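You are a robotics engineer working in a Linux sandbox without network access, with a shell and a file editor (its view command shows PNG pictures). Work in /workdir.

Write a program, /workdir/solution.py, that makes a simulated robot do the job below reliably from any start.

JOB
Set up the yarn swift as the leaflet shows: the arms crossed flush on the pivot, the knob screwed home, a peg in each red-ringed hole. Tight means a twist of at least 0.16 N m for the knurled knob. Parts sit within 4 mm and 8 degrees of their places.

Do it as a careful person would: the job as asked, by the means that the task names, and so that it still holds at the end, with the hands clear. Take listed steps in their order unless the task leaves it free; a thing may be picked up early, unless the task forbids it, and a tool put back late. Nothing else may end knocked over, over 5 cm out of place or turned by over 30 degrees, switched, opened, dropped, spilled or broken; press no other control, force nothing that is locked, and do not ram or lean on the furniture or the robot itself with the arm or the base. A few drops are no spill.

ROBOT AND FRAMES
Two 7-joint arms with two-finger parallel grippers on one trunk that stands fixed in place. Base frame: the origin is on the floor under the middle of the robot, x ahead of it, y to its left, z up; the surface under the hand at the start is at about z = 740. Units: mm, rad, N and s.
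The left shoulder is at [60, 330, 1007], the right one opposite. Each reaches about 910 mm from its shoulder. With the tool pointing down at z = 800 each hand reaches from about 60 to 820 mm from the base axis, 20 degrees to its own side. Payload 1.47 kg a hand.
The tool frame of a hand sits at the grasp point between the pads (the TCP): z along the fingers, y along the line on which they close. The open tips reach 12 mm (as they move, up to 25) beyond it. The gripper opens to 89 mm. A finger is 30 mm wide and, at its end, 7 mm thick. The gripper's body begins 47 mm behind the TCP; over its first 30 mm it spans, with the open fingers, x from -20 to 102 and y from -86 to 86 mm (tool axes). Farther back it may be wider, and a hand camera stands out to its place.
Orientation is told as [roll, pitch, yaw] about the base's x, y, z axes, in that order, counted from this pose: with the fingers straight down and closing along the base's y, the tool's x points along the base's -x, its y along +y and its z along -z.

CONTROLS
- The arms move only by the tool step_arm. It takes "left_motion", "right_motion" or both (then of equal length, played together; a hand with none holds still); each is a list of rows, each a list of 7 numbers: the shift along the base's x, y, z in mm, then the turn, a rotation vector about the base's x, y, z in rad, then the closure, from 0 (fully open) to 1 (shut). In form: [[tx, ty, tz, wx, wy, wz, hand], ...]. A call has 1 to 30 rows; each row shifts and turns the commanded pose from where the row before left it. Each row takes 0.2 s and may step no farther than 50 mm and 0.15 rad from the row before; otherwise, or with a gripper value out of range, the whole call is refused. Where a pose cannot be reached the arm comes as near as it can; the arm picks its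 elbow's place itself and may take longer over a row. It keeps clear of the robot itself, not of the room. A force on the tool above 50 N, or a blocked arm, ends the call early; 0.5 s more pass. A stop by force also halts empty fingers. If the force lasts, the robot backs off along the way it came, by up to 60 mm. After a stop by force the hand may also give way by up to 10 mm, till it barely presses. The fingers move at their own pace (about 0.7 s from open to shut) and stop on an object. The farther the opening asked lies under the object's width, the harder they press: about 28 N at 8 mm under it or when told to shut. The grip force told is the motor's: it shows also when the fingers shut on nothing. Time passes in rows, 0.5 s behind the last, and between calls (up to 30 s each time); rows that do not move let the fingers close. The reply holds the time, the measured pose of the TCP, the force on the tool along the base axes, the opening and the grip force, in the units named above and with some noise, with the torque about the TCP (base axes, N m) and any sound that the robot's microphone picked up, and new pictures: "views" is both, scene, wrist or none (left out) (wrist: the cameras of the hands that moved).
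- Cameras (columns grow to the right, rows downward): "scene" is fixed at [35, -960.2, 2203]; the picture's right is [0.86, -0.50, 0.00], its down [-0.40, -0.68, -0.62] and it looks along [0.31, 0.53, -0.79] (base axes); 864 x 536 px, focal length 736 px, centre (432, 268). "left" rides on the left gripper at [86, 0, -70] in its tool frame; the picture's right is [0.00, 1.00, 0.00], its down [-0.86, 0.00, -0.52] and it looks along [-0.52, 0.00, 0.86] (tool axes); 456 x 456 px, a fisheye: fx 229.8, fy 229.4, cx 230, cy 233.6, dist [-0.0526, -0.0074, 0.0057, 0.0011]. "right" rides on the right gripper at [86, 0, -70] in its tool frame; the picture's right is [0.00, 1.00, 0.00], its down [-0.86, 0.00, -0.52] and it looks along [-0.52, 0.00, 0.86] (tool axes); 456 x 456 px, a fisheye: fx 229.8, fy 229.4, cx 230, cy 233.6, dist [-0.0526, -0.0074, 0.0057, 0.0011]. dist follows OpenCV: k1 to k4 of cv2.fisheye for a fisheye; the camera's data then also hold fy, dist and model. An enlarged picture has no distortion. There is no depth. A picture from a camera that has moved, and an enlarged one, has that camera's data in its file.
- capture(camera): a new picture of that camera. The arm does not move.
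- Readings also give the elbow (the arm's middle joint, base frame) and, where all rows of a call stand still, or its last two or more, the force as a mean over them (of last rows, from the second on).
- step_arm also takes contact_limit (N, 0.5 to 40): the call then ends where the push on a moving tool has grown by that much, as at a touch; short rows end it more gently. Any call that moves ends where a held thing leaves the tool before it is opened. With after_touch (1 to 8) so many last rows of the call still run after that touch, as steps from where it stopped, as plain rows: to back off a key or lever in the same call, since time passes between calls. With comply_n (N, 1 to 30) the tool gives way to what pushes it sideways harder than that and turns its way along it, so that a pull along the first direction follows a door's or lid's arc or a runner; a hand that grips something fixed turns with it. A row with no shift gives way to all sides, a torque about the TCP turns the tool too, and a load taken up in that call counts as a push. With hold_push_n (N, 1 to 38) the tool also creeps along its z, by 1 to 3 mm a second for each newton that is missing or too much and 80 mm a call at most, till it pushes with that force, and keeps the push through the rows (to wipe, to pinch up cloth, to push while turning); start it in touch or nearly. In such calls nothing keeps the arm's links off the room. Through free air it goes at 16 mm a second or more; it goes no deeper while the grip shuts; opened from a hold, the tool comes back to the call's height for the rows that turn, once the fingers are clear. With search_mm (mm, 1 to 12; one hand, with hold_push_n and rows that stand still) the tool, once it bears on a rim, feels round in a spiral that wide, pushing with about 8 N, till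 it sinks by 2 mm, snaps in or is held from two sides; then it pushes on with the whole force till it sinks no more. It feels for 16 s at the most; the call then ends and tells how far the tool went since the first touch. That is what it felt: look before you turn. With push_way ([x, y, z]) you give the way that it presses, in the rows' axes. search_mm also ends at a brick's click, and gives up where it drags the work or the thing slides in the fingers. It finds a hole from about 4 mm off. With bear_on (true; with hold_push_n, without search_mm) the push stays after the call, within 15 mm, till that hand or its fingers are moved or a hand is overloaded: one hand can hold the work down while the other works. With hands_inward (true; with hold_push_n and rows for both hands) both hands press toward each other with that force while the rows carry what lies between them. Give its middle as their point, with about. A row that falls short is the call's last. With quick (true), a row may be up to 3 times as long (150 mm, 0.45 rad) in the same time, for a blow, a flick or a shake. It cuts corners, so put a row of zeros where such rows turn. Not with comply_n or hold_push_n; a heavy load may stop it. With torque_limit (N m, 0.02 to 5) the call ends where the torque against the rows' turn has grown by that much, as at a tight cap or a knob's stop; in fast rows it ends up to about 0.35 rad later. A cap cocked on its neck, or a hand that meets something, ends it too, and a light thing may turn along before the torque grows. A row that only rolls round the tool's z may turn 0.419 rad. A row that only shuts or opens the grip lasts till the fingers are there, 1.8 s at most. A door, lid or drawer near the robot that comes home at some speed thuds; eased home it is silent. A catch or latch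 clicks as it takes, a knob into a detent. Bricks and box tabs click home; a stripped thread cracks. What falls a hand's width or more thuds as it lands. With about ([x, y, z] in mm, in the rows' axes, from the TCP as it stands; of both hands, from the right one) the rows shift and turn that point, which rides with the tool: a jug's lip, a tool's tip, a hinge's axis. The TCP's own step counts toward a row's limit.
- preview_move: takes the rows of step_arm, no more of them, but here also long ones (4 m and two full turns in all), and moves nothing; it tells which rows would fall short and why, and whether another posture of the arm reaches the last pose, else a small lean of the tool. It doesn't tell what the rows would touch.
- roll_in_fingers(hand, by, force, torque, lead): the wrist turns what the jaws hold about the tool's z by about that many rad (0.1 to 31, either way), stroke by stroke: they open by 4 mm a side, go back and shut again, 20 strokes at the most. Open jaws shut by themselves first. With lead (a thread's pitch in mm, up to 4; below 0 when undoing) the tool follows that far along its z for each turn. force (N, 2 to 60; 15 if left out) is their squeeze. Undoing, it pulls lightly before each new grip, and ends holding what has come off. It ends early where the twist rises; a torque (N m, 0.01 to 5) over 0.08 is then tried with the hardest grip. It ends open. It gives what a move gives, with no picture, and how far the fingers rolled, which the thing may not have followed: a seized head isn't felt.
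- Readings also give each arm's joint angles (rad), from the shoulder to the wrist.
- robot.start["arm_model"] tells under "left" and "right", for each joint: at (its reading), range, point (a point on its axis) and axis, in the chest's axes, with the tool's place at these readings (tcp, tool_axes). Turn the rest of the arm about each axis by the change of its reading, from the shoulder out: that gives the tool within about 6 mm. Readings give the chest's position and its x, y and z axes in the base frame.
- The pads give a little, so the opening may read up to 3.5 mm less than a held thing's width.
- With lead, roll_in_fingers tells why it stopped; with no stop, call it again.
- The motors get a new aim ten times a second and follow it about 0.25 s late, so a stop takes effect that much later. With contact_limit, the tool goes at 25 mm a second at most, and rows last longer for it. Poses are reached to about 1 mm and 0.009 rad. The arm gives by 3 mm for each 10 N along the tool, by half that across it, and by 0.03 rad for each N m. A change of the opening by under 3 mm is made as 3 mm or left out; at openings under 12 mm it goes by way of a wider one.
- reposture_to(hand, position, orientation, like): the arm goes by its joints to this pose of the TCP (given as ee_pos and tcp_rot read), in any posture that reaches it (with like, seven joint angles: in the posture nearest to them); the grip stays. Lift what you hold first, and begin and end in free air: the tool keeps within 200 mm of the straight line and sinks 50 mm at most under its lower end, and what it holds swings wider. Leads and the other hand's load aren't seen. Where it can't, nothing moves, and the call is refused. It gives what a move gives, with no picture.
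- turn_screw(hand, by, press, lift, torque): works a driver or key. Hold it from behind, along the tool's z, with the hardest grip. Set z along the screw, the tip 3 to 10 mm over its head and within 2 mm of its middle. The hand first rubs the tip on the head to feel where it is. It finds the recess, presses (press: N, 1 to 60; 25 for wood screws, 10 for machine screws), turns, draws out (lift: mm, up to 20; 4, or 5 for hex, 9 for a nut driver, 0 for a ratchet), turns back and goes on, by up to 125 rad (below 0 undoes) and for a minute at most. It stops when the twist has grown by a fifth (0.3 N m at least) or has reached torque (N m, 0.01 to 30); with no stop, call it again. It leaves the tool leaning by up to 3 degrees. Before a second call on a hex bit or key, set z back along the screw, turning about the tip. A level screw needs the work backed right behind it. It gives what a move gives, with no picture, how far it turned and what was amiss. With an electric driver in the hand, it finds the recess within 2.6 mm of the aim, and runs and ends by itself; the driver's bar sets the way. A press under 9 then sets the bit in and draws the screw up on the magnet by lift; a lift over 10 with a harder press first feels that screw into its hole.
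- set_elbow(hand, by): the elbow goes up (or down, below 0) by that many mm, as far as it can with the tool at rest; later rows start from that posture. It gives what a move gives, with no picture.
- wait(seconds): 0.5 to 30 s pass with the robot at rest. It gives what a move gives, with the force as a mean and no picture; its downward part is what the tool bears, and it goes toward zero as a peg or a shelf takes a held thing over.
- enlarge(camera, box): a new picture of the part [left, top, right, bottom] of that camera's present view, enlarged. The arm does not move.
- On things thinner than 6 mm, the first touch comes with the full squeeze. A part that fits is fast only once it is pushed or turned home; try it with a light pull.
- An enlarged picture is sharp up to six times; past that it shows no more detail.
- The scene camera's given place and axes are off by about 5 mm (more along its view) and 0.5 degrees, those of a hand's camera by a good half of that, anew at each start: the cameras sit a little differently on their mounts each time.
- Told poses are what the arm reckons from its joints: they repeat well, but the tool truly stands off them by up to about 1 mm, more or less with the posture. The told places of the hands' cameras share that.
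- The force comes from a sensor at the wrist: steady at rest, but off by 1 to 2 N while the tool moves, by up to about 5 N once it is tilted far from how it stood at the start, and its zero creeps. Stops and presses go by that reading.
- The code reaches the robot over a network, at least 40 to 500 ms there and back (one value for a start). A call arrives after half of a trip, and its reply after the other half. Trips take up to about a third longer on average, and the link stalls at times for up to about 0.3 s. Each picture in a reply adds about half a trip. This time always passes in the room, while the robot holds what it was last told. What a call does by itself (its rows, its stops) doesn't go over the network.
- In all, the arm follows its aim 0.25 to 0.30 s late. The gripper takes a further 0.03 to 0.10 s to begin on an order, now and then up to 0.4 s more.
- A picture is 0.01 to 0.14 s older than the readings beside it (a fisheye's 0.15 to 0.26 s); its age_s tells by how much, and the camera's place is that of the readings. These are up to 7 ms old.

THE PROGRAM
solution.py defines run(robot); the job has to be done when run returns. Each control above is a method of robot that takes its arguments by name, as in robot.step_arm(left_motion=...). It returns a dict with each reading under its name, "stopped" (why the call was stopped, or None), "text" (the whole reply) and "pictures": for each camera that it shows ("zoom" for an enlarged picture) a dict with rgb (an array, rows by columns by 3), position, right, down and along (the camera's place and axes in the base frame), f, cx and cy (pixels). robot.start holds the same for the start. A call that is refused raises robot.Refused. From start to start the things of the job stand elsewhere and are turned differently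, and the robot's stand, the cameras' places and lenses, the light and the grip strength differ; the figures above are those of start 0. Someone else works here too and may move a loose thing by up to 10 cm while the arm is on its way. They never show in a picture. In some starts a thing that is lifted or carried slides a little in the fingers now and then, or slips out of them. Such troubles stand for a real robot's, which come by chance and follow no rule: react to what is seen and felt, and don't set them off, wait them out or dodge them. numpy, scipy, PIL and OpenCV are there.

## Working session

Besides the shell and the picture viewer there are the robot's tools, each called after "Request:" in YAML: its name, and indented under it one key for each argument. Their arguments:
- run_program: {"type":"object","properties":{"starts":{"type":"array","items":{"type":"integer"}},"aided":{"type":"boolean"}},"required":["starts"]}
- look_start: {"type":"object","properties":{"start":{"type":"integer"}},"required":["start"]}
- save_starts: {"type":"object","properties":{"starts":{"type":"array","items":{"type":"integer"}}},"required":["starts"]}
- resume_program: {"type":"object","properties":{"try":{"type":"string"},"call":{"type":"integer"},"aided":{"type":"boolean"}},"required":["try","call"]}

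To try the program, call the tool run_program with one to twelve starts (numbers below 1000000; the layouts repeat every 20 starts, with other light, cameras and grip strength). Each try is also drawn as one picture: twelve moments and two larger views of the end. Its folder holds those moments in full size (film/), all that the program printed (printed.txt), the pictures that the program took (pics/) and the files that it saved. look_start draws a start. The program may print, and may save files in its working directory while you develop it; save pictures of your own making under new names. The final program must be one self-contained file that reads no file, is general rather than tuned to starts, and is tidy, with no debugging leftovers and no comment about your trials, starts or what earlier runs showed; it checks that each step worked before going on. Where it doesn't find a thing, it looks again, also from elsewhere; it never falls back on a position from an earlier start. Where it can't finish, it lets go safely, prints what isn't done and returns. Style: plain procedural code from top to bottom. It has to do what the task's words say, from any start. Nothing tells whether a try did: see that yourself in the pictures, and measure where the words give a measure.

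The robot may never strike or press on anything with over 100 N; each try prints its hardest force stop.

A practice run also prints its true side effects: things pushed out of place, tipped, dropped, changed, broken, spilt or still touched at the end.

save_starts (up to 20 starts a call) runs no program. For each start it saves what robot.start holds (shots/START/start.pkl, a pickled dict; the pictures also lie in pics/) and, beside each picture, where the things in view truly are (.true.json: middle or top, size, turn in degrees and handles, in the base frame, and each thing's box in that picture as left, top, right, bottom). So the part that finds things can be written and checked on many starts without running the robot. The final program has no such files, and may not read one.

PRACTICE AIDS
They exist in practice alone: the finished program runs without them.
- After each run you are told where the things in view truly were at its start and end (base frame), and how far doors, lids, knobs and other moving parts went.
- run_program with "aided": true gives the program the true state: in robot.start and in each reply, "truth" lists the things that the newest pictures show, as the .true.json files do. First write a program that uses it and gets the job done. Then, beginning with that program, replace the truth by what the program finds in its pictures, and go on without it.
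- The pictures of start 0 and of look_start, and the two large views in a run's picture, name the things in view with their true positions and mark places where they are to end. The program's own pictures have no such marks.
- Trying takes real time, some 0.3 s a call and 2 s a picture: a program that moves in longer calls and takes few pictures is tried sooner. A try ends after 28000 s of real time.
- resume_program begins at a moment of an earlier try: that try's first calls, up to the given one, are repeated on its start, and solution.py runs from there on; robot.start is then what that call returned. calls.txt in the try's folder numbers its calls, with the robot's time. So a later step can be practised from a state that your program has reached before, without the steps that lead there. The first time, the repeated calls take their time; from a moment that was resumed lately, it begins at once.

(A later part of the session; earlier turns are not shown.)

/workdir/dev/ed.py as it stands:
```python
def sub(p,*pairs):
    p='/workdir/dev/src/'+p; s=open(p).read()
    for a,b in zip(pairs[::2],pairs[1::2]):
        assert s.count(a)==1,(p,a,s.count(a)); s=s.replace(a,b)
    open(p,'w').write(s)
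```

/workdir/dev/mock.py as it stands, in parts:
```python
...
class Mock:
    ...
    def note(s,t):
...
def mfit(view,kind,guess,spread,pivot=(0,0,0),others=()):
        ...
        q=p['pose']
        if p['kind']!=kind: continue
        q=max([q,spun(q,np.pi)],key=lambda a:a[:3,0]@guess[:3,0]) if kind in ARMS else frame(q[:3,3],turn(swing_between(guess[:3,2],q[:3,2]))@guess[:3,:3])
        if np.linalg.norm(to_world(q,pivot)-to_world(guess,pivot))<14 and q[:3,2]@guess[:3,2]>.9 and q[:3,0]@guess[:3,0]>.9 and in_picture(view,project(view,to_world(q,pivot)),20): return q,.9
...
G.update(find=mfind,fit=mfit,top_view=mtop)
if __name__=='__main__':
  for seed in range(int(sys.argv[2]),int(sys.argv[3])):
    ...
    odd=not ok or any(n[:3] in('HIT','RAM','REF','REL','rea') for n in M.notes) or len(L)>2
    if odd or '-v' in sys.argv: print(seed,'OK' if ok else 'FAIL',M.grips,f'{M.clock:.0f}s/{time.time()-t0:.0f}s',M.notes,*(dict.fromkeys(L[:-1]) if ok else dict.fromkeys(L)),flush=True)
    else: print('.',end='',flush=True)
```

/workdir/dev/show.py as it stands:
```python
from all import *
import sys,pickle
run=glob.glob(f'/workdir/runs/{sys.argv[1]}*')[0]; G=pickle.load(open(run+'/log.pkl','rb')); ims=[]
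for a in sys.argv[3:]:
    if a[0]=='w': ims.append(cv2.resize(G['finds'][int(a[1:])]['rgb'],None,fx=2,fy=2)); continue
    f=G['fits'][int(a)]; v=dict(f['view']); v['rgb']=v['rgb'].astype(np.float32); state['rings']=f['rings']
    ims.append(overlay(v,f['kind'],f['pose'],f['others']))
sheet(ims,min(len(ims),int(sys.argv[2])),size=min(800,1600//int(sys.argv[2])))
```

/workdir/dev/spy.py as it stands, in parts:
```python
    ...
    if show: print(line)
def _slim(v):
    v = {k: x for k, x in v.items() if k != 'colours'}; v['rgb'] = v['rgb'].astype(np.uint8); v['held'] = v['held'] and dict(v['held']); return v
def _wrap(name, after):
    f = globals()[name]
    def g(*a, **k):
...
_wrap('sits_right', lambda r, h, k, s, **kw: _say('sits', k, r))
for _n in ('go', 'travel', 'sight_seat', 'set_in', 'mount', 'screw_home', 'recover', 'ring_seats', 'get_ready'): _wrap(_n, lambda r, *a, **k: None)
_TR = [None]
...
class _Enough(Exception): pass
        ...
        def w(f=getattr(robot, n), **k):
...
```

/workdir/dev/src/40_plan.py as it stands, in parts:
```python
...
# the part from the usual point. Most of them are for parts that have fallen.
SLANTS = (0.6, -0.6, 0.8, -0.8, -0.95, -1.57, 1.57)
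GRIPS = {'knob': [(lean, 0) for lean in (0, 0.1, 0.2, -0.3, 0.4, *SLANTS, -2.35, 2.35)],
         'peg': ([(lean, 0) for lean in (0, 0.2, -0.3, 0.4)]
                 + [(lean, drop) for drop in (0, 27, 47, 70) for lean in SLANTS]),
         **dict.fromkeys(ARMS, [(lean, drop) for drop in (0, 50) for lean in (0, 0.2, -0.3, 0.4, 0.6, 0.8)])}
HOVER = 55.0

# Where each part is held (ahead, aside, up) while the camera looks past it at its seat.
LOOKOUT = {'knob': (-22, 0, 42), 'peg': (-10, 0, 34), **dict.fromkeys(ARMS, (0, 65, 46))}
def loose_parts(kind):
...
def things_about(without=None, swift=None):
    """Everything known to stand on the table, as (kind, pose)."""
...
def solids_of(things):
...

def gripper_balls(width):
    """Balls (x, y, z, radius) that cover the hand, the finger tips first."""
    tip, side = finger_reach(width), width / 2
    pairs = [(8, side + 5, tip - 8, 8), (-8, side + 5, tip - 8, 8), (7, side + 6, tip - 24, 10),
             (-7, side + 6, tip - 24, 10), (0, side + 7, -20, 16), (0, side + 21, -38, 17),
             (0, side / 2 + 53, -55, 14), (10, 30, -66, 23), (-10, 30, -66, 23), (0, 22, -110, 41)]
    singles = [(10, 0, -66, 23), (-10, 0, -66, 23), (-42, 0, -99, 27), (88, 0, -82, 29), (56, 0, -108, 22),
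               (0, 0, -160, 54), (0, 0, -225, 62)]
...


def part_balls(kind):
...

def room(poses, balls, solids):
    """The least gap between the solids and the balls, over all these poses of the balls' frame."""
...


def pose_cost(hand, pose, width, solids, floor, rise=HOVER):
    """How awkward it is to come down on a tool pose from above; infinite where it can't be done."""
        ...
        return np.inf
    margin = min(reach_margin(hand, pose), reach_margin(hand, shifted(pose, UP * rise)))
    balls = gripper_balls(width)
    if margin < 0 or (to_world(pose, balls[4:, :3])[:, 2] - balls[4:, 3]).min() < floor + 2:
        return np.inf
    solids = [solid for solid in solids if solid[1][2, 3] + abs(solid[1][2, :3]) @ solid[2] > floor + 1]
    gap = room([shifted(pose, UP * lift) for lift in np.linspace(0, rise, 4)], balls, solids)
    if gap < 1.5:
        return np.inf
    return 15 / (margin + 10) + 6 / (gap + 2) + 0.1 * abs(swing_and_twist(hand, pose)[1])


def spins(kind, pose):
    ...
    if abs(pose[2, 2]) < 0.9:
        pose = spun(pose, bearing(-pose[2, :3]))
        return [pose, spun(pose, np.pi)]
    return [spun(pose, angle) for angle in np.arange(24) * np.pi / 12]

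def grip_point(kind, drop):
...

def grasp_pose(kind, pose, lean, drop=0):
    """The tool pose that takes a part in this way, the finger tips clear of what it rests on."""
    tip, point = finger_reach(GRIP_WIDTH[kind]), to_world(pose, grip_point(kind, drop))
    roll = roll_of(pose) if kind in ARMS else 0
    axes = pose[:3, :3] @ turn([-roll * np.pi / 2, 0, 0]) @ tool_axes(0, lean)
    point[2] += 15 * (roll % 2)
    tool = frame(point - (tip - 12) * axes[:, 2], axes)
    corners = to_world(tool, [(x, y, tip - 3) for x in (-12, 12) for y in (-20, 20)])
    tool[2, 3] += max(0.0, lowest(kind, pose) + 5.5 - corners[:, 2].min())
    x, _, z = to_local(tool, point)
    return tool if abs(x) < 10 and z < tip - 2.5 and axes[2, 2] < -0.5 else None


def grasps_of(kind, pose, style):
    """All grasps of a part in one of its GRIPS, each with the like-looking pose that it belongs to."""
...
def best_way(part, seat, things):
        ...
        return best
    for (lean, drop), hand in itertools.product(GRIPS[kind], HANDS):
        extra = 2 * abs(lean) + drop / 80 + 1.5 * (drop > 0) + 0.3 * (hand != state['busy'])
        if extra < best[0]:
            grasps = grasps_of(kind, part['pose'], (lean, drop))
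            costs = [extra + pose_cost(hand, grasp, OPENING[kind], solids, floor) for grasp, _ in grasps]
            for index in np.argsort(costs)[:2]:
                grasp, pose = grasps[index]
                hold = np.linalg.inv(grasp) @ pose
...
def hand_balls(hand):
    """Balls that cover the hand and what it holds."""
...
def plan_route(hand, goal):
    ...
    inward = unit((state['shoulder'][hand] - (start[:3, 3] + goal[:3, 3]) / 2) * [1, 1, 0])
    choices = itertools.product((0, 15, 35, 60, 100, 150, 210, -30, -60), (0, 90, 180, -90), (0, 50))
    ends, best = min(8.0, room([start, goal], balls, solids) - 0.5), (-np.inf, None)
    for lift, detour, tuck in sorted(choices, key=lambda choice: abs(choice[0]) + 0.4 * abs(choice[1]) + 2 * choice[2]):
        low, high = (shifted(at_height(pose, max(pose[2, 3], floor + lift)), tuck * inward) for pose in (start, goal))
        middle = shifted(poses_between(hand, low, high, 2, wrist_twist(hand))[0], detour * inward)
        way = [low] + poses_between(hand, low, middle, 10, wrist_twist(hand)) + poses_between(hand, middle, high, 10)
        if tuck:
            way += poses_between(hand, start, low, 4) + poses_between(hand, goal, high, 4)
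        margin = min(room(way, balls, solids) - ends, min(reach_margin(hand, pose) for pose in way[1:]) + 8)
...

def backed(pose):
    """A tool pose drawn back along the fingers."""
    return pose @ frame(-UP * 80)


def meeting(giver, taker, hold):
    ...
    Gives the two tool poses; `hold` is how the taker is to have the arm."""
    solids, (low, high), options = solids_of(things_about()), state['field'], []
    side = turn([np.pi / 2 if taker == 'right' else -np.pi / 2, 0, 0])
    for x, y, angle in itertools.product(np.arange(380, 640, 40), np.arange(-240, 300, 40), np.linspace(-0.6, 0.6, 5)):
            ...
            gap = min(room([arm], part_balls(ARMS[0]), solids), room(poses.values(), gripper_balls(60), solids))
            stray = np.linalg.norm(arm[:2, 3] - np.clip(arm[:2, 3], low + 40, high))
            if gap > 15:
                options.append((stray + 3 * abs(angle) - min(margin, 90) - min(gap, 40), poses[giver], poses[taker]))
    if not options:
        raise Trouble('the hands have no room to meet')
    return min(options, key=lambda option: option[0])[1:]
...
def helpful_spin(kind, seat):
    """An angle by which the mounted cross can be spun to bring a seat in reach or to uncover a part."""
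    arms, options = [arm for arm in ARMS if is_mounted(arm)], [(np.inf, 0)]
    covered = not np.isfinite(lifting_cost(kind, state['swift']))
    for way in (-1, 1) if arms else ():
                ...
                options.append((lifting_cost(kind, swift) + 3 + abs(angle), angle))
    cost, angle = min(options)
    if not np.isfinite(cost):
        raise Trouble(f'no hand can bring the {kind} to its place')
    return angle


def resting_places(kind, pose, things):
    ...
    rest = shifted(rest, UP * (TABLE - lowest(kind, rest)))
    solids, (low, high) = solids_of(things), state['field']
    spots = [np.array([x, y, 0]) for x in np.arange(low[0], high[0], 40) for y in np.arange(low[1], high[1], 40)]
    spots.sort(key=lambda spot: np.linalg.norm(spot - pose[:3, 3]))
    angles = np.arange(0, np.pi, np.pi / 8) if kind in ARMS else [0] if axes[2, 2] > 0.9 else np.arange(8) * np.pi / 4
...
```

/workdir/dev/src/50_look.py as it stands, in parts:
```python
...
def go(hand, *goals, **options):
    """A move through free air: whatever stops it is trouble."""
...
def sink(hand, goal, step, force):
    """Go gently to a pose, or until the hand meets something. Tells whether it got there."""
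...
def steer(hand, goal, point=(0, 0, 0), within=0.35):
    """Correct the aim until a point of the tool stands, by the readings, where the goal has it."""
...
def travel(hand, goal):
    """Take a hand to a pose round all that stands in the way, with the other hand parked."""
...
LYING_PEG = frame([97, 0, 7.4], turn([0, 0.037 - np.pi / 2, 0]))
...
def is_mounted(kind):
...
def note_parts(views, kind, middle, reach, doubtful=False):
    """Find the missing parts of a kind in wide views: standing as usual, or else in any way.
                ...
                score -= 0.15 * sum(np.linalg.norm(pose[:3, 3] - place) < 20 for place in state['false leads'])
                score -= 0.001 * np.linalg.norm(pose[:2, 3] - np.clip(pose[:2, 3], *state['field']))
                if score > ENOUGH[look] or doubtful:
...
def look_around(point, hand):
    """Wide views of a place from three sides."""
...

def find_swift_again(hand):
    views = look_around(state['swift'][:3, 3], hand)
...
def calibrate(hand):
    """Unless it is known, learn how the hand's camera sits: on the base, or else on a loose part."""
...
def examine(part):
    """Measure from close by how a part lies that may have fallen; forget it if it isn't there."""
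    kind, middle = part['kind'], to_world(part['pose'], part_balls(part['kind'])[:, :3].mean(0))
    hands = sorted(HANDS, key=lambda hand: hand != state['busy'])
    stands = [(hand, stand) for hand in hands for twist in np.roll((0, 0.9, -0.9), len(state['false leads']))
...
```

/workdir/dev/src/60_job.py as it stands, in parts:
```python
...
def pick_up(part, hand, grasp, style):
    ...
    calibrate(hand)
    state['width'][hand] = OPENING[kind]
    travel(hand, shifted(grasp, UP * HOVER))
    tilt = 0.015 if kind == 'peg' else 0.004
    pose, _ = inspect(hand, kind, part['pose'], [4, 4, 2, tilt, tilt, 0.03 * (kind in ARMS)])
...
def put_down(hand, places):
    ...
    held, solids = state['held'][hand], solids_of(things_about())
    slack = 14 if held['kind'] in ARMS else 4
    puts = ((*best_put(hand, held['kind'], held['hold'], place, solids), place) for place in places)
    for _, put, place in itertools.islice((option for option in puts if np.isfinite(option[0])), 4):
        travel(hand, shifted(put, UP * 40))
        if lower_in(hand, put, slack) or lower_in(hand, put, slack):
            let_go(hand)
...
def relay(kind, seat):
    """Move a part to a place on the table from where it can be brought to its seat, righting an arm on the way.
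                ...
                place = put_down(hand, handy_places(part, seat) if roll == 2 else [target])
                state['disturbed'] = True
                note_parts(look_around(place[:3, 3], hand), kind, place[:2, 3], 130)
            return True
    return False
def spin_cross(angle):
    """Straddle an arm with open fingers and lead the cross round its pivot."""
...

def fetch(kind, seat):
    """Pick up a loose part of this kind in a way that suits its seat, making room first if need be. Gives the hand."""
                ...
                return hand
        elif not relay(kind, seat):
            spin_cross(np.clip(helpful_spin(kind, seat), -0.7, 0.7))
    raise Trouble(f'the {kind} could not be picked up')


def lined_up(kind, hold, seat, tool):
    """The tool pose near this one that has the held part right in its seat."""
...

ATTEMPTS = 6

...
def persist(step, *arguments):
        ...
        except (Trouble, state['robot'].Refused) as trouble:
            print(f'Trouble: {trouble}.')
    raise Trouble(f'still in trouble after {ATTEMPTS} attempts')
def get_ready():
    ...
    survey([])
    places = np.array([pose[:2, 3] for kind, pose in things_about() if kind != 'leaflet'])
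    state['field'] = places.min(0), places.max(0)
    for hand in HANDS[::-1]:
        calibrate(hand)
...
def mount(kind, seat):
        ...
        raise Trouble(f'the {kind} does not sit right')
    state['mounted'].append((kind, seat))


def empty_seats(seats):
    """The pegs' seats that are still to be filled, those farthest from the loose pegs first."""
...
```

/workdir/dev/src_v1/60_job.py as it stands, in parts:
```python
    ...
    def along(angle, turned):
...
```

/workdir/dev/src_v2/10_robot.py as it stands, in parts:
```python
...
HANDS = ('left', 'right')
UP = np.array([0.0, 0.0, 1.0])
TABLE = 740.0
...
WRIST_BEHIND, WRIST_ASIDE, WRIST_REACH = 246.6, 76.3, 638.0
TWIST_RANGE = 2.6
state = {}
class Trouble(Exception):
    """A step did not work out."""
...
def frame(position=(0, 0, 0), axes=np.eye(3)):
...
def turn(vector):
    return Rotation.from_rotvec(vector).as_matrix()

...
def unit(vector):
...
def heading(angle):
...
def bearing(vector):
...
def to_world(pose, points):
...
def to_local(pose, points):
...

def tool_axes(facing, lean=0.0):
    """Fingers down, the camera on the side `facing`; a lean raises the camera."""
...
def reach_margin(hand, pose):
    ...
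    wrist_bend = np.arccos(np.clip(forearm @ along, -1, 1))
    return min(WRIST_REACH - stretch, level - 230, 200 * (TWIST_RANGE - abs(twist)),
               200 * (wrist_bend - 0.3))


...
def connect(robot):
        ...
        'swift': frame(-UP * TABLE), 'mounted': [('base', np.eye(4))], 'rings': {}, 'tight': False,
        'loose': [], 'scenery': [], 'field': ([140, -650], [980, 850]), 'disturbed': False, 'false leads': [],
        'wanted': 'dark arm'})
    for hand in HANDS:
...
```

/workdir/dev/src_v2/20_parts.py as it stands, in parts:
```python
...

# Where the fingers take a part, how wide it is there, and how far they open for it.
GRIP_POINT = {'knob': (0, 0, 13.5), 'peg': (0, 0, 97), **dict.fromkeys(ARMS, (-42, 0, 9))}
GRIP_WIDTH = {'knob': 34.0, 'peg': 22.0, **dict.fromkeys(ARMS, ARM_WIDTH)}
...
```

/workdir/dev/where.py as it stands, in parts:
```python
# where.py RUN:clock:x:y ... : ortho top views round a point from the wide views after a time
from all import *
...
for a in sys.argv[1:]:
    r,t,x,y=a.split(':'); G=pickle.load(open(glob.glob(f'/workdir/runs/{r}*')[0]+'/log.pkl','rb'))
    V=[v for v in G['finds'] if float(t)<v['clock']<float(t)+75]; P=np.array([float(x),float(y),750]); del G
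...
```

```bash
cd /workdir/dev; python - <<'EOF'
s=open('spy.py').read()
s=s.replace("""def _slim(v):
    v = {k: x for k, x in v.items() if k != 'colours'}; v['rgb'] = v['rgb'].astype(np.uint8); v['held'] = v['held'] and dict(v['held']); return v""",
"""def _slim(v):
    if 'slim' not in v:
        v['slim'] = dict({k: x for k, x in v.items() if k != 'colours'}, rgb=cv2.imencode('.jpg', v['rgb'].astype(np.uint8), [cv2.IMWRITE_JPEG_QUALITY, 98, cv2.IMWRITE_JPEG_SAMPLING_FACTOR, cv2.IMWRITE_JPEG_SAMPLING_FACTOR_444])[1], held=v['held'] and dict(v['held']))
    return v['slim']""")
open('spy.py','w').write(s)
s=open('all.py').read()
s+='''
def load_log(prefix):
    import pickle
    G=pickle.load(open(glob.glob(f'/workdir/runs/{prefix}*')[0]+'/log.pkl','rb'))
    for v in G['finds']+[f['view'] for f in G['fits']]:
        if v['rgb'].ndim<3: v['rgb']=cv2.imdecode(v['rgb'],1)
    return G
def fl(v): return dict(v,rgb=v['rgb'].astype(np.float32))
'''
open('all.py','w').write(s)
s=open('show.py').read().replace("G=pickle.load(open(run+'/log.pkl','rb'))","G=load_log(sys.argv[1])"); open('show.py','w').write(s)
s=open('where.py').read().replace("G=pickle.load(open(glob.glob(f'/workdir/runs/{r}*')[0]+'/log.pkl','rb'))","G=load_log(r)"); open('where.py','w').write(s)
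EOF
cat > tb.py <<'EOF'
# tb.py snap | tb.py k|g first last [-v] [-p]: recovery of a realistically fallen knob / peg in the mock
import sys,copy
import mock as K
from mock import *
class Snap(Exception): pass
def snaps(L):
    out=[]; M=K.M=Mock(L,'none'); real=G['set_in']
    def spy(hand,seat):
        k=state['held'][hand]['kind']
        if k not in ARMS: out.append(pickle.dumps((M,dict(state),hand,seat,G.get('_seats'))))
        real(hand,seat)
    rs=G['ring_seats']
    def rs2(): G['_seats']=rs(); return G['_seats']
    G.update(set_in=spy,ring_seats=rs2); G['run'](M); G.update(set_in=real,ring_seats=rs); return out
def gap(M,p,q):
    k=p['kind']; sol=solids_of([(o['kind'],o['pose']) for o in M.parts if o is not p]+[('holder',h) for h in M.holes]+[('leaflet',l@frame([15,0,0])) for l in M.leaf])
    balls=np.array([(0,0,5,5),(0,0,20,8),(0,0,35,8),(0,0,50,8),(0,0,65,8),(0,0,80,8),(0,0,97,11.)]) if k=='peg' else np.array([(0,0,13.,16.5)])
    return room([q],balls,sol)
def fall(M,p,seat,rng):
    k=p['kind']; at=p['pose'][:3,3]+unit((seat[:3,3]-p['pose'][:3,3])*[1,1,0])*max(0,rng.uniform(-30,70))
    tilt=rng.choice([0,.87,np.pi/2,np.pi],p=[.4,.25,.2,.15]); low,high=state['field']
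    for n in range(2000):
        ax=turn(UP*rng.uniform(0,7))@(LYING_PEG[:3,:3] if k=='peg' else turn([0,tilt,0])); mid=part_balls(k)[:,:3].mean(0)
        q=frame(at+np.r_[rng.normal(size=2)*((35 if k=='peg' else 20)+n/10),0]-ax@mid,ax); q=shifted(q,UP*(TABLE-lowest(k,q)))
        if gap(M,p,q)<0: continue
        if abs(q[2,2])<.9 and rng.random()<.6:
            d=unit(np.cross(UP,q[:3,2]))*rng.choice([-1,1])
            for _ in range(int(rng.uniform(0,120 if k=='peg' else 50))):
                if gap(M,p,shifted(q,d))<0: break
                q=shifted(q,d)
        c=to_world(q,mid)[:2]
        if (c>low-45).all() and (c<high+60).all(): break
    p['pose']=q; M.note(f'fell {k} {c.round()} up {q[2,2]:.1f} gap {gap(M,p,q):.0f}')
def plot(M):
    im=np.full((420,420,3),255,np.uint8); c=M.base['pose'][:2,3]+[0,-90]; px=lambda w:(int(210-(w[1]-c[1])*.7),int(210-(w[0]-c[0])*.7))
    cv2.circle(im,px(M.base['pose'][:3,3]),57,(120,120,120),-1)
    for h in M.holes: cv2.fillPoly(im,[np.array([px(to_world(h,[x,y,0])) for x,y in ((27,26),(27,-26),(-27,-26),(-27,26))])],(60,80,130))
    for l in M.leaf: cv2.line(im,px(to_world(l,[0,210,0])),px(to_world(l,[0,-210,0])),(0,0,0),2)
    for p in sorted(M.parts,key=lambda p:p['pose'][2,3]):
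        if p['kind']=='base': continue
        for b in part_balls(p['kind']): cv2.circle(im,px(to_world(p['pose'],b[:3])),int(b[3]*.7),{'peg':(0,0,255),'knob':(0,170,220)}.get(p['kind'],(150,200,230)),-1 if p['kind'] not in ARMS else 1)
    return im
def setup(kind,seed):
    S=pickle.load(open('/workdir/dev/snaps.pkl','rb'))[seed%20]; rng=np.random.default_rng(seed)
    S=[pickle.loads(s) for s in S]; S=[s for s in S if s[1]['held'][s[2]]['kind']==kind]
    M,st,hand,seat,seats=S[rng.integers(len(S))]; K.M=M; state.clear(); state.update(st); M.notes=[]; M.done=True
    fall(M,M.held.pop(hand)[0],state['swift']@seat,rng); M.w[hand]=0; state['held'].pop(hand); return M,seat,seats
if __name__=='__main__':
  if sys.argv[1]=='snap': pickle.dump([snaps(L) for L in range(20)],open('/workdir/dev/snaps.pkl','wb')); sys.exit()
  kind={'k':'knob','g':'peg'}[sys.argv[1]]; ims=[]; bad=0; seeds=range(int(sys.argv[2]),int(sys.argv[3])) if sys.argv[3][0]!='-' else map(int,sys.argv[2].split(','))
  for seed in seeds:
    M,seat,seats=setup(kind,seed); t0=time.time(); buf=io.StringIO(); im=plot(M); G['ATTEMPTS']=3
    with contextlib.redirect_stdout(buf):
        try:
            G['recover']()
            for s in ([seat] if kind=='knob' else G['empty_seats'](seats)): G['persist'](G['mount'],kind,s)
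        except Trouble: pass
        except Exception: print(traceback.format_exc()[-700:])
    L=buf.getvalue().strip().split('\n'); ok=all(p['on'] for p in M.parts if p['kind']==kind); bad+=not ok
    odd=not ok or any(n[:3] in('HIT','RAM','REF','REL','rea') for n in M.notes) or L!=['']
    if odd or '-v' in sys.argv: print(seed,'OK' if ok else 'FAIL',f'{time.time()-t0:.0f}s',M.notes,*(x.replace('Trouble: ','') for x in dict.fromkeys(L)),flush=True)
    if not ok or '-v' in sys.argv: cv2.putText(im,str(seed),(5,22),0,.7,(0,0,0),2); ims+=[im]
  print('failed',bad)
  if ims:
    ims=ims[:15]; ims+=[ims[0]*0]*(-len(ims)%5); cv2.imwrite(f'/workdir/dev/m{sys.argv[1]}.png',np.vstack([np.hstack(ims[i:i+5]) for i in range(0,len(ims),5)]))
EOF
export OMP_NUM_THREADS=1; python tb.py snap | tail -1; (timeout 450 python tb.py k 0 50 | cut -c1-170 >/tmp/k.txt) & (timeout 450 python tb.py g 0 40 | cut -c1-170 >/tmp/g.txt); wait; cat /tmp/k.txt /tmp/g.txt
```

```text
The yarn swift is set up.
1 FAIL 1s ['fell knob [ 677. -233.] up -1.0 gap 5'] the knob is not where it was seen.
7 FAIL 1s ['fell knob [ 672. -258.] up -1.0 gap 21'] the knob is not where it was seen.
8 FAIL 1s ['fell knob [ 594. -151.] up -1.0 gap 39'] the knob is not where it was seen.
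10 FAIL 7s ['fell knob [ 718. -140.] up 1.0 gap 3'] no hand can bring the knob to its place.
12 FAIL 1s ['fell knob [644. 536.] up -1.0 gap 73'] the knob is not where it was seen.
13 FAIL 1s ['fell knob [ 449. -126.] up -1.0 gap 33'] the knob is not where it was seen.
17 FAIL 3s ['fell knob [ 518. -107.] up 1.0 gap 13'] no hand can bring the knob to its place.
19 FAIL 1s ['fell knob [ 785. -309.] up -1.0 gap 39'] the knob is not where it was seen.
28 FAIL 1s ['fell knob [ 549. -121.] up -1.0 gap 9'] the knob is not where it was seen.
29 FAIL 1s ['fell knob [ 336. -156.] up 0.6 gap 64'] no clear way for the hand.
30 FAIL 1s ['fell knob [ 746. -195.] up 0.6 gap 32'] no hand can bring the knob to its place.
34 FAIL 1s ['fell knob [ 790. -381.] up -1.0 gap 27'] the knob is not where it was seen.
35 FAIL 3s ['fell knob [ 752. -146.] up 0.6 gap 100'] no hand can bring the knob to its place.
37 FAIL 1s ['fell knob [542. -73.] up 0.0 gap 34'] no hand can bring the knob to its place.
41 FAIL 2s ['fell knob [ 673. -218.] up 0.0 gap 1'] no hand can bring the knob to its place.
45 OK 0s ['fell knob [415. -85.] up 0.6 gap 84', 'HIT knob with hand in free_hand/let_go/set_fingers'] 
47 FAIL 2s ['fell knob [ 649. -270.] up 0.0 gap 0'] no hand can bring the knob to its place.
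failed 16
0 FAIL 5s ['fell peg [ 455. -379.] up 0.0 gap 0'] no hand can bring the peg to its place.
3 FAIL 1s ['fell peg [ 362. -131.] up 0.0 gap 21'] no clear way for the hand.
6 FAIL 3s ['fell peg [564. -61.] up 0.0 gap 24'] no clear way for the hand.
7 FAIL 3s ['fell peg [ 616. -257.] up 0.0 gap 0'] no hand can bring the peg to its place.
8 FAIL 3s ['fell peg [ 488. -240.] up 0.0 gap 0'] no hand can bring the peg to its place.
9 FAIL 2s ['fell peg [ 465. -155.] up 0.0 gap 1'] no hand can bring the peg to its place.
11 FAIL 7s ['fell peg [ 551. -141.] up 0.0 gap 6'] no hand can bring the peg to its place.
15 OK 1s ['fell peg [ 549. -252.] up 0.0 gap 0', 'reach right -20 in relay/look_around/travel'] 
16 FAIL 6s ['fell peg [ 492. -320.] up 0.0 gap 1'] no hand can bring the peg to its place.
17 FAIL 3s ['fell peg [ 364. -291.] up 0.0 gap 8'] no hand can bring the peg to its place.
18 FAIL 2s ['fell peg [ 675. -290.] up 0.0 gap 11'] no clear way for the hand.
19 FAIL 2s ['fell peg [ 578. -275.] up 0.0 gap 18'] no clear way for the hand.
24 FAIL 4s ['fell peg [ 412. -321.] up 0.0 gap 6'] no hand can bring the peg to its place.
25 OK 2s ['fell peg [493. -43.] up 0.0 gap 33', 'spin', 'reach right -40 in fetch/pick_up/travel'] 
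26 FAIL 8s ['fell peg [ 615. -162.] up 0.0 gap 0'] no hand can bring the peg to its place.
27 FAIL 9s ['fell peg [ 477. -237.] up 0.0 gap 1'] no hand can bring the peg to its place.
28 OK 1s ['fell peg [ 461. -226.] up 0.0 gap 25', 'reach right -20 in fetch/pick_up/travel', 'reach right -60 in fetch/pick_up/travel'] 
29 FAIL 1s ['fell peg [ 399. -250.] up 0.0 gap 1'] no clear way for the hand.
30 FAIL 12s ['fell peg [571. -75.] up 0.0 gap 0', 'spin'] the peg could not be picked up. no clear way for the hand.
32 FAIL 3s ['fell peg [702. 342.] up 0.0 gap 0'] no hand can bring the peg to its place.
35 OK 3s ['fell peg [ 567. -180.] up 0.0 gap 33', 'spin', 'reach right -40 in fetch/pick_up/travel'] 
36 FAIL 2s ['fell peg [ 573. -244.] up 0.0 gap 13'] no hand can bring the peg to its place.
37 FAIL 5s ['fell peg [ 559. -341.] up 0.0 gap 0'] no hand can bring the peg to its place.
38 FAIL 7s ['fell peg [ 494. -318.] up 0.0 gap 3'] no hand can bring the peg to its place.
39 FAIL 1s ['fell peg [ 631. -309.] up 0.0 gap 0'] no clear way for the hand.
failed 21
```

```bash
cd /workdir/dev; python - <<'EOF'
s=open('mock.py').read()
s=s.replace("        if p['kind']!=kind: continue\n        q=max(","        if p['kind']!=kind or kind not in ARMS and q[:3,2]@guess[:3,2]<.9: continue\n        q=max(")
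open('mock.py','w').write(s)
from ed import sub
sub('10_robot.py',"    return Rotation.from_rotvec(vector).as_matrix()","    return cv2.Rodrigues(np.array(vector, float))[0]")
EOF
cat > tb2.py <<'EOF'
from tb import *
real=G['plan_route']
def pr(hand,goal):
    try: return real(hand,goal)
    except Trouble:
        st=state['aim'][hand]; f=lambda p:f"{p[:3,3].round()} z{p[:3,2].round(1)} x{p[:3,0].round(1)} m{reach_margin(hand,p):.0f} tw{swing_and_twist(hand,p)[1]:.1f} gap{room([p],hand_balls(hand),solids_of(things_about())):.0f}"
        print(seed,hand,'held' if hand in state['held'] else '',[x.name for x in traceback.extract_stack()][-4:-2],f(st),'->',f(goal)); raise Snap()
G['plan_route']=pr
for a in sys.argv[1:]:
    kind,seed={'k':'knob','g':'peg'}[a[0]],int(a[1:]); M,seat,seats=setup(kind,seed)
    try:
        G['recover']()
        for s in ([seat] if kind=='knob' else G['empty_seats'](seats)): G['mount'](kind,s)
    except (Snap,Trouble): pass
EOF
OMP_NUM_THREADS=1 python tb2.py g3 g6 g18 g19 g29 g39 k29
```

```text
3 left  ['fetch', 'pick_up'] [ 244.  616. 1060.] z[ 0. -0. -1.] x[0.5 0.8 0. ] m110 tw0.0 gap100 -> [ 308. -129.  823.] z[ 0.8 -0.  -0.6] x[ 0.6 -0.   0.8] m125 tw1.4 gap42
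6 right held ['set_in', 'sight_seat'] [ 566. -196.  793.] z[ 0.8  0.  -0.6] x[0.6 0.  0.8] m106 tw-0.4 gap35 -> [681. -21. 937.] z[ 0.1  0.5 -0.8] x[-0.2 -0.8 -0.6] m89 tw-2.1 gap19
18 right  ['fetch', 'pick_up'] [ 527. -288.  845.] z[-0.  0. -1.] x[ 1.   0.1 -0. ] m72 tw0.0 gap56 -> [ 517. -284.  823.] z[ 0.8 -0.  -0.6] x[ 0.6 -0.   0.8] m33 tw-0.2 gap42
19 right  ['fetch', 'pick_up'] [ 532. -290.  845.] z[-0.  0. -1.] x[ 1.   0.1 -0. ] m73 tw0.0 gap41 -> [ 522. -285.  823.] z[ 0.8 -0.  -0.6] x[ 0.6 -0.   0.8] m38 tw-0.2 gap32
29 left  ['fetch', 'pick_up'] [ 244.  616. 1060.] z[ 0.  0. -1.] x[0.5 0.8 0. ] m110 tw0.0 gap100 -> [ 352. -275.  825.] z[ 0.6  0.3 -0.7] x[-0.7 -0.3 -0.7] m17 tw-1.3 gap42
39 right  ['fetch', 'pick_up'] [ 531. -289.  845.] z[-0. -0. -1.] x[ 1.   0.1 -0. ] m73 tw0.0 gap41 -> [ 522. -285.  823.] z[ 0.8  0.  -0.6] x[0.6 0.  0.8] m38 tw-0.2 gap32
29 left  ['fetch', 'pick_up'] [ 244.  616. 1060.] z[ 0.  0. -1.] x[0.5 0.8 0. ] m110 tw0.0 gap100 -> [ 327. -161.  823.] z[ 0.7  0.4 -0.6] x[0.6 0.3 0.8] m123 tw1.9 gap31
```

```bash
cd /workdir/dev; cat > /tmp/e.py <<'EOF'
import sys; sys.path.insert(0,'/workdir/dev')
from ed import sub
sub('10_robot.py',
'''def tool_axes(facing, lean=0.0):''',
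'''def righted(pose, share):
    """A tool pose with this share of its slant taken out."""
    return frame(pose[:3, 3], turn(share * swing_between(pose[:3, 2], -UP)) @ pose[:3, :3])


def tool_axes(facing, lean=0.0):''',
"""    return min(WRIST_REACH - stretch, level - 230, 200 * (TWIST_RANGE - abs(twist)),
               200 * (wrist_bend - 0.3))
""",
"""    off_trunk = np.linalg.norm((line + state['shoulder'][hand])[:2])
    return min(WRIST_REACH - stretch, level - 230, off_trunk - 190, 200 * (TWIST_RANGE - abs(twist)),
               200 * (wrist_bend - 0.3))
""",
"""'field': ([140, -650], [980, 850]), 'disturbed': False, 'false leads': [],
        'wanted': 'dark arm'})""",
"""'field': None, 'disturbed': False, 'false leads': [],
        'wanted': 'dark arm', 'tried': []})""")
sub('20_parts.py',
"""# Where the fingers take a part, how wide it is there, and how far they open for it.
""","""# Where the fingers usually take a part, how wide it is there, and how far they open for it.
""")
sub('40_plan.py',
"""SLANTS = (0.6, -0.6, 0.8, -0.8, -0.95, -1.57, 1.57)
GRIPS = {'knob': [(lean, 0) for lean in (0, 0.1, 0.2, -0.3, 0.4, *SLANTS, -2.35, 2.35)],
""",
"""SLANTS = [way * lean for lean in (0.6, 0.8, 1.0, 1.25, 1.57, 1.9) for way in (1, -1)]
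GRIPS = {'knob': [(lean, 0) for lean in (0, 0.1, 0.2, -0.3, 0.4, *SLANTS, -2.35, 2.35, -2.75, 2.75, np.pi)],
""",
"""def gripper_balls(width):
    \"\"\"Balls (x, y, z, radius) that cover the hand, the finger tips first.\"\"\"
    tip, side = finger_reach(width), width / 2
    pairs = [(8, side + 5, tip - 8, 8), (-8, side + 5, tip - 8, 8), (7, side + 6, tip - 24, 10),
             (-7, side + 6, tip - 24, 10), (0, side + 7, -20, 16), (0, side + 21, -38, 17),
             (0, side / 2 + 53, -55, 14), (10, 30, -66, 23), (-10, 30, -66, 23), (0, 22, -110, 41)]
""",
"""def gripper_balls(width):
    \"\"\"Balls (x, y, z, radius) that cover the hand, those of the finger tips first.\"\"\"
    tip, side = finger_reach(width), width / 2
    pairs = [(x, side + 3.5, tip - 4.5, 4.5) for x in (-11, 0, 11)] + [(x, side + 5, tip - 12, 7) for x in (-8, 8)]
    pairs += [(7, side + 6, tip - 24, 10), (-7, side + 6, tip - 24, 10), (0, side + 7, -20, 16), (0, side + 21, -38, 17),
              (0, side / 2 + 53, -55, 14), (10, 30, -66, 23), (-10, 30, -66, 23), (0, 22, -110, 41)]
""",
"""HOVER = 55.0
""","""HOVER = 55.0
TIP_BALLS = 10
""",
"""def room(poses, balls, solids):""",
"""def middle_of(kind, pose):
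    return to_world(pose, part_balls(kind)[:, :3].mean(0))


def bottom_of(pose, balls):
    return (to_world(pose, balls[:, :3])[:, 2] - balls[:, 3]).min()


def stray(point):
    \"\"\"How far a point lies outside the part of the table on which the job's things stood.\"\"\"
    if state['field'] is None:
        return 0.0
    return max(0.0, -cv2.pointPolygonTest(state['field'], (float(point[0]), float(point[1])), True))


def room(poses, balls, solids):""",
"""    margin = min(reach_margin(hand, pose), reach_margin(hand, shifted(pose, UP * rise)))
    balls = gripper_balls(width)
    if margin < 0 or (to_world(pose, balls[4:, :3])[:, 2] - balls[4:, 3]).min() < floor + 2:
        return np.inf
""",
"""    balls = gripper_balls(width)
    if bottom_of(pose, balls[TIP_BALLS:]) < floor + 2:
        return np.inf
    margin = min(reach_margin(hand, pose), reach_margin(hand, shifted(pose, UP * rise)))
    if margin < 0:
        return np.inf
""",
"""    return 15 / (margin + 10) + 6 / (gap + 2) + 0.1 * abs(swing_and_twist(hand, pose)[1])
""",
"""    slant = 2 * abs(pose[2, 1]) + 5 * max(0.0, pose[2, 2] + 0.68)
    return 15 / (margin + 10) + 6 / (gap + 2) + 0.1 * abs(swing_and_twist(hand, pose)[1]) + slant
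""",
"""        pose = spun(pose, bearing(-pose[2, :3]))
        return [pose, spun(pose, np.pi)]
    return""",
"""        pose = spun(pose, bearing(-pose[2, :3]))
        return [spun(pose, half + roll) for half in (0, np.pi) for roll in (0, -0.2, 0.2, -0.4, 0.4)]
    return""",
"""def grasp_pose(kind, pose, lean, drop=0):
    \"\"\"The tool pose that takes a part in this way, the finger tips clear of what it rests on.\"\"\"
    tip, point = finger_reach(GRIP_WIDTH[kind]), to_world(pose, grip_point(kind, drop))
    roll = roll_of(pose) if kind in ARMS else 0
    axes = pose[:3, :3] @ turn([-roll * np.pi / 2, 0, 0]) @ tool_axes(0, lean)
    point[2] += 15 * (roll % 2)
    tool = frame(point - (tip - 12) * axes[:, 2], axes)
    corners = to_world(tool, [(x, y, tip - 3) for x in (-12, 12) for y in (-20, 20)])
    tool[2, 3] += max(0.0, lowest(kind, pose) + 5.5 - corners[:, 2].min())
    x, _, z = to_local(tool, point)
    return tool if abs(x) < 10 and z < tip - 2.5 and axes[2, 2] < -0.5 else None
""",
"""def opening(kind, drop):
    return PEG_SHAFT + 10 if kind == 'peg' and drop else OPENING[kind]


def grasp_pose(kind, pose, lean, drop=0):
    \"\"\"The tool pose that takes a part in this way, the finger tips clear of what it rests on; or None.\"\"\"
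    roll = roll_of(pose) if kind in ARMS else 0
    axes = pose[:3, :3] @ turn([-roll * np.pi / 2, 0, 0]) @ tool_axes(0, lean)
    if axes[2, 2] > -0.5:
        return None
    tip, side = finger_reach(GRIP_WIDTH[kind]), opening(kind, drop) / 2 + 7
    point = to_world(pose, grip_point(kind, drop)) + UP * 15 * (roll % 2)
    tool = frame(point - (tip - 12) * axes[:, 2], axes)
    corners = to_world(tool, [(x, y, tip - 3) for x in (-12, 12) for y in (-side, side)])
    rise = max(0.0, lowest(kind, pose) + 5.5 - corners[:, 2].min())
    tool[:3, 3] += rise * unit(UP - axes[2, 1] * axes[:, 1]) / np.sqrt(1 - axes[2, 1] ** 2)
    x, _, z = to_local(tool, point)
    return tool if abs(x) < 10 and z < tip - 2.5 else None
""",
"""    for (lean, drop), hand in itertools.product(GRIPS[kind], HANDS):
        extra = 2 * abs(lean) + drop / 80 + 1.5 * (drop > 0) + 0.3 * (hand != state['busy'])
        if extra < best[0]:
            grasps = grasps_of(kind, part['pose'], (lean, drop))
            costs = [extra + pose_cost(hand, grasp, OPENING[kind], solids, floor) for grasp, _ in grasps]
""",
"""    for (lean, drop), hand in itertools.product(GRIPS[kind], HANDS):
        extra = 2 * min(abs(lean), 1.6) + drop / 80 + 1.5 * (drop > 0) + 0.3 * (hand != state['busy'])
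        extra += 1.5 * max(0, state['tried'].count((hand, lean)) - 1)
        if extra < best[0]:
            grasps = grasps_of(kind, part['pose'], (lean, drop))
            costs = [extra + pose_cost(hand, grasp, opening(kind, drop), solids, floor) for grasp, _ in grasps]
""",
"""    choices = itertools.product((0, 15, 35, 60, 100, 150, 210, -30, -60), (0, 90, 180, -90), (0, 50))
    ends, best = min(8.0, room([start, goal], balls, solids) - 0.5), (-np.inf, None)
    for lift, detour, tuck in sorted(choices, key=lambda choice: abs(choice[0]) + 0.4 * abs(choice[1]) + 2 * choice[2]):
        low, high = (shifted(at_height(pose, max(pose[2, 3], floor + lift)), tuck * inward) for pose in (start, goal))
""",
"""    choices = itertools.product((0, 15, 35, 60, 100, 150, 210, -30, -60), (0, 90, 180, -90), (0, 50), (0, 0.7))
    ends, best = min(8.0, room([start, goal], balls, solids) - 0.5), (-np.inf, None)
    for lift, detour, tuck, ease in sorted(choices, key=lambda choice: np.abs(choice) @ [1, 0.4, 2, 250]):
        low, high = (shifted(at_height(righted(pose, ease), max(pose[2, 3], floor + lift)), tuck * inward)
                     for pose in (start, goal))
""",
"""        if tuck:
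""","""        if tuck or ease:
""",
"""    solids, (low, high), options = solids_of(things_about()), state['field'], []
""","""    solids, options = solids_of(things_about()), []
""",
"""            stray = np.linalg.norm(arm[:2, 3] - np.clip(arm[:2, 3], low + 40, high))
            if gap > 15:
                options.append((stray + 3 * abs(angle) - min(margin, 90) - min(gap, 40), poses[giver], poses[taker]))
""",
"""            if gap > 15:
                cost = stray([x - 60, y]) + 3 * abs(angle) - min(margin, 90) - min(gap, 40)
                options.append((cost, poses[giver], poses[taker]))
""",
"""    \"\"\"An angle by which the mounted cross can be spun to bring a seat in reach or to uncover a part.\"\"\"
    arms, options = [arm for arm in ARMS if is_mounted(arm)], [(np.inf, 0)]
""",
"""    \"\"\"An angle by which the mounted cross can be spun to bring a seat in reach or to uncover a part; or 0.\"\"\"
    arms, options = [arm for arm in ARMS if is_mounted(arm)], [(1e3, 0)]
""",
"""    cost, angle = min(options)
    if not np.isfinite(cost):
        raise Trouble(f'no hand can bring the {kind} to its place')
    return angle
""",
"""    return min(options)[1]


def push_poses(part, way, length):
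    \"\"\"The handiest hand and tool poses (above, behind, ahead, above) for shut fingers to push a part along.\"\"\"
    kind, balls, others = part['kind'], gripper_balls(0), solids_of(things_about(part))
    own, floor, options = solids_of([(kind, part['pose'])]), lowest(kind, part['pose']), [(np.inf, None, None)]
    slants = [np.zeros(3)] + [size * heading(angle) for size in (0.35, 0.7) for angle in np.arange(8) * np.pi / 4]
    for quarter, slant, height in itertools.product(range(4), slants, (3.5, 14)):
        axes = turn(slant) @ tool_axes(bearing(way) + quarter * np.pi / 2)
        start = frame(middle_of(kind, part['pose']) - (finger_reach(0) - 5) * axes[:, 2], axes)
        start[2, 3] += floor + height - bottom_of(start, balls)
        while room([start, backed(start, 12), backed(start, 24)], balls, own) < 2:
            start = shifted(start, -3 * way)
        end = shifted(start, length * way)
        poses = [backed(start), start, end, backed(shifted(end, -4 * way))]
        path = [shifted(one, share * (other - one)[:3, 3])
                for one, other in zip(poses, poses[1:]) for share in np.linspace(0, 1, 7)]
        gap = room(path, balls, others)
        for hand in HANDS if gap > 1.5 else ():
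            margin = min(reach_margin(hand, pose) for pose in poses)
            if margin > 0:
                cost = 15 / (margin + 10) + 6 / (gap + 2) + np.linalg.norm(slant) + height / 20 + 0.2 * (quarter % 2 == 0)
                options.append((cost + 0.3 * (hand != state['busy']), hand, poses))
    return min(options, key=lambda option: option[0])[1:]


def helpful_push(kind):
    \"\"\"A loose part of this kind, and the hand and tool poses that push it out to where there is more room.\"\"\"
    options, column = [], np.array([(0, 0, z, 0) for z in (0, 40, 80)], float)
    for part in loose_parts(kind):
        solids, middle = solids_of(things_about(part)), middle_of(kind, part['pose'])
        count = 12 if kind == 'knob' else 4
        for index, length in itertools.product(range(count), (35, 70, 110)):
            way = heading(bearing(part['pose'][:3, 0 if kind in ARMS else 2]) + index * 2 * np.pi / count)
            path = [shifted(part['pose'], far * way) for far in np.arange(12, length, 8)]
            if room(path, part_balls(kind), solids) > -5 and stray(middle + length * way) < stray(middle) + 20:
                options.append((length / 8 - room([frame(middle + length * way)], column, solids), part, way, length))
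    for _, part, way, length in sorted(options, key=lambda option: option[0]):
        hand, poses = push_poses(part, way, length)
        if hand and lowest(kind, part['pose']) < TABLE + 16:
            return part, hand, poses
    raise Trouble(f'no hand can bring the {kind} to its place')
""",
"""def backed(pose):
    \"\"\"A tool pose drawn back along the fingers.\"\"\"
    return pose @ frame(-UP * 80)
""",
"""def backed(pose, far=80):
    \"\"\"A tool pose drawn back along the fingers.\"\"\"
    return pose @ frame(-UP * far)
""",
"""    solids, (low, high) = solids_of(things), state['field']
    spots = [np.array([x, y, 0]) for x in np.arange(low[0], high[0], 40) for y in np.arange(low[1], high[1], 40)]
""",
"""    solids = solids_of(things)
    spots = [np.array([x, y, 0]) for x in range(160, 900, 40) for y in range(-600, 800, 40) if not stray([x, y])]
""")
sub('50_look.py',
"""0.001 * np.linalg.norm(pose[:2, 3] - np.clip(pose[:2, 3], *state['field']))""","""0.001 * stray(pose[:3, 3])""",
"""    kind, middle = part['kind'], to_world(part['pose'], part_balls(part['kind'])[:, :3].mean(0))
""","""    kind, middle = part['kind'], middle_of(part['kind'], part['pose'])
""")
sub('60_job.py',
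"""    state['width'][hand] = OPENING[kind]
    travel(hand, shifted(grasp, UP * HOVER))
    tilt =""","""    state['width'][hand] = opening(kind, style[1])
    state['tried'].append((hand, style[0]))
    travel(hand, shifted(grasp, UP * HOVER))
    tilt =""",
"""    slack = 14 if held['kind'] in ARMS else 4
    puts =""","""    puts =""",
"""        travel(hand, shifted(put, UP * 40))
        if lower_in""","""        slack = 4 if held['kind'] == 'peg' and place[2, 2] > 0.9 else 14
        travel(hand, shifted(put, UP * 40))
        if lower_in""",
"""def fetch(kind, seat):""",
"""def push_clear(kind):
    \"\"\"Push a part that the fingers can't get round out into the open, and look where it has gone.\"\"\"
    part, hand, (above, behind, ahead, away) = helpful_push(kind)
    calibrate(hand)
    state['width'][hand] = 0.0
    travel(hand, above)
    steer(hand, above, within=0.8)
    if sink(hand, behind, 4, 4):
        sink(hand, ahead, 4, 5)
    go(hand, shifted(away, state['aim'][hand][:3, 3] - ahead[:3, 3]), step=12)
    state['width'][hand] = OPENING[kind]
    state['loose'] = [other for other in state['loose'] if other is not part]
    look_for(kind, ahead[:3, 3], hand)


def fetch(kind, seat):""",
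"""        elif not relay(kind, seat):
            spin_cross(np.clip(helpful_spin(kind, seat), -0.7, 0.7))
""",
"""        elif not relay(kind, seat):
            if angle := helpful_spin(kind, seat):
                spin_cross(np.clip(angle, -0.7, 0.7))
            else:
                push_clear(kind)
""",
"""                state['disturbed'] = True
                note_parts(look_around(place[:3, 3], hand), kind, place[:2, 3], 130)
""","""                look_for(kind, place[:3, 3], hand)
""",
"""    places = np.array([pose[:2, 3] for kind, pose in things_about() if kind != 'leaflet'])
    state['field'] = places.min(0), places.max(0)
""",
"""    places = [to_world(part['pose'], part_balls(part['kind'])[:, :3]) for part in state['loose']]
    places.append(circle(state['swift'][:3, 3], ARM_LENGTH / 2, 12)[0])
    state['field'] = cv2.convexHull(np.vstack(places)[:, :2].astype(np.float32))
""",
"""    state['mounted'].append((kind, seat))
""","""    state['mounted'].append((kind, seat))
    state['tried'] = []
""")
sub('50_look.py',
"""def find_swift_again(hand):""",
"""def look_for(kind, point, hand):
    \"\"\"Find a part again that has been left near this point.\"\"\"
    state['disturbed'] = True
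    if views := look_around(point, hand):
        note_parts(views, kind, point[:2], 130)


def find_swift_again(hand):""")
EOF
python /tmp/e.py; python - <<'EOF'
import glob,json
for L in range(20):
    T={}
    for f in glob.glob(f'/workdir/shots/{L}/pics/*.true.json'):
        J=json.load(open(f)); J=J if isinstance(J,list) else J['things']
        for t in J: T[t['name']]=t
    if L==0: print(list(T))
EOF
grep -n "field" *.py | cut -c1-140
```

```text
['swift base', 'dark swift arm', 'pale swift arm', 'yarn peg', 'knurled knob', 'peg holder', 'knob nut']
t3.py:22:    print(seed,kind,'field',np.array(state['field']).round().tolist(),'lift',best_way(part,part['pose'],things)[0],'resting',len(R)
tb.py:21:    tilt=rng.choice([0,.87,np.pi/2,np.pi],p=[.4,.25,.2,.15]); low,high=state['field']
```

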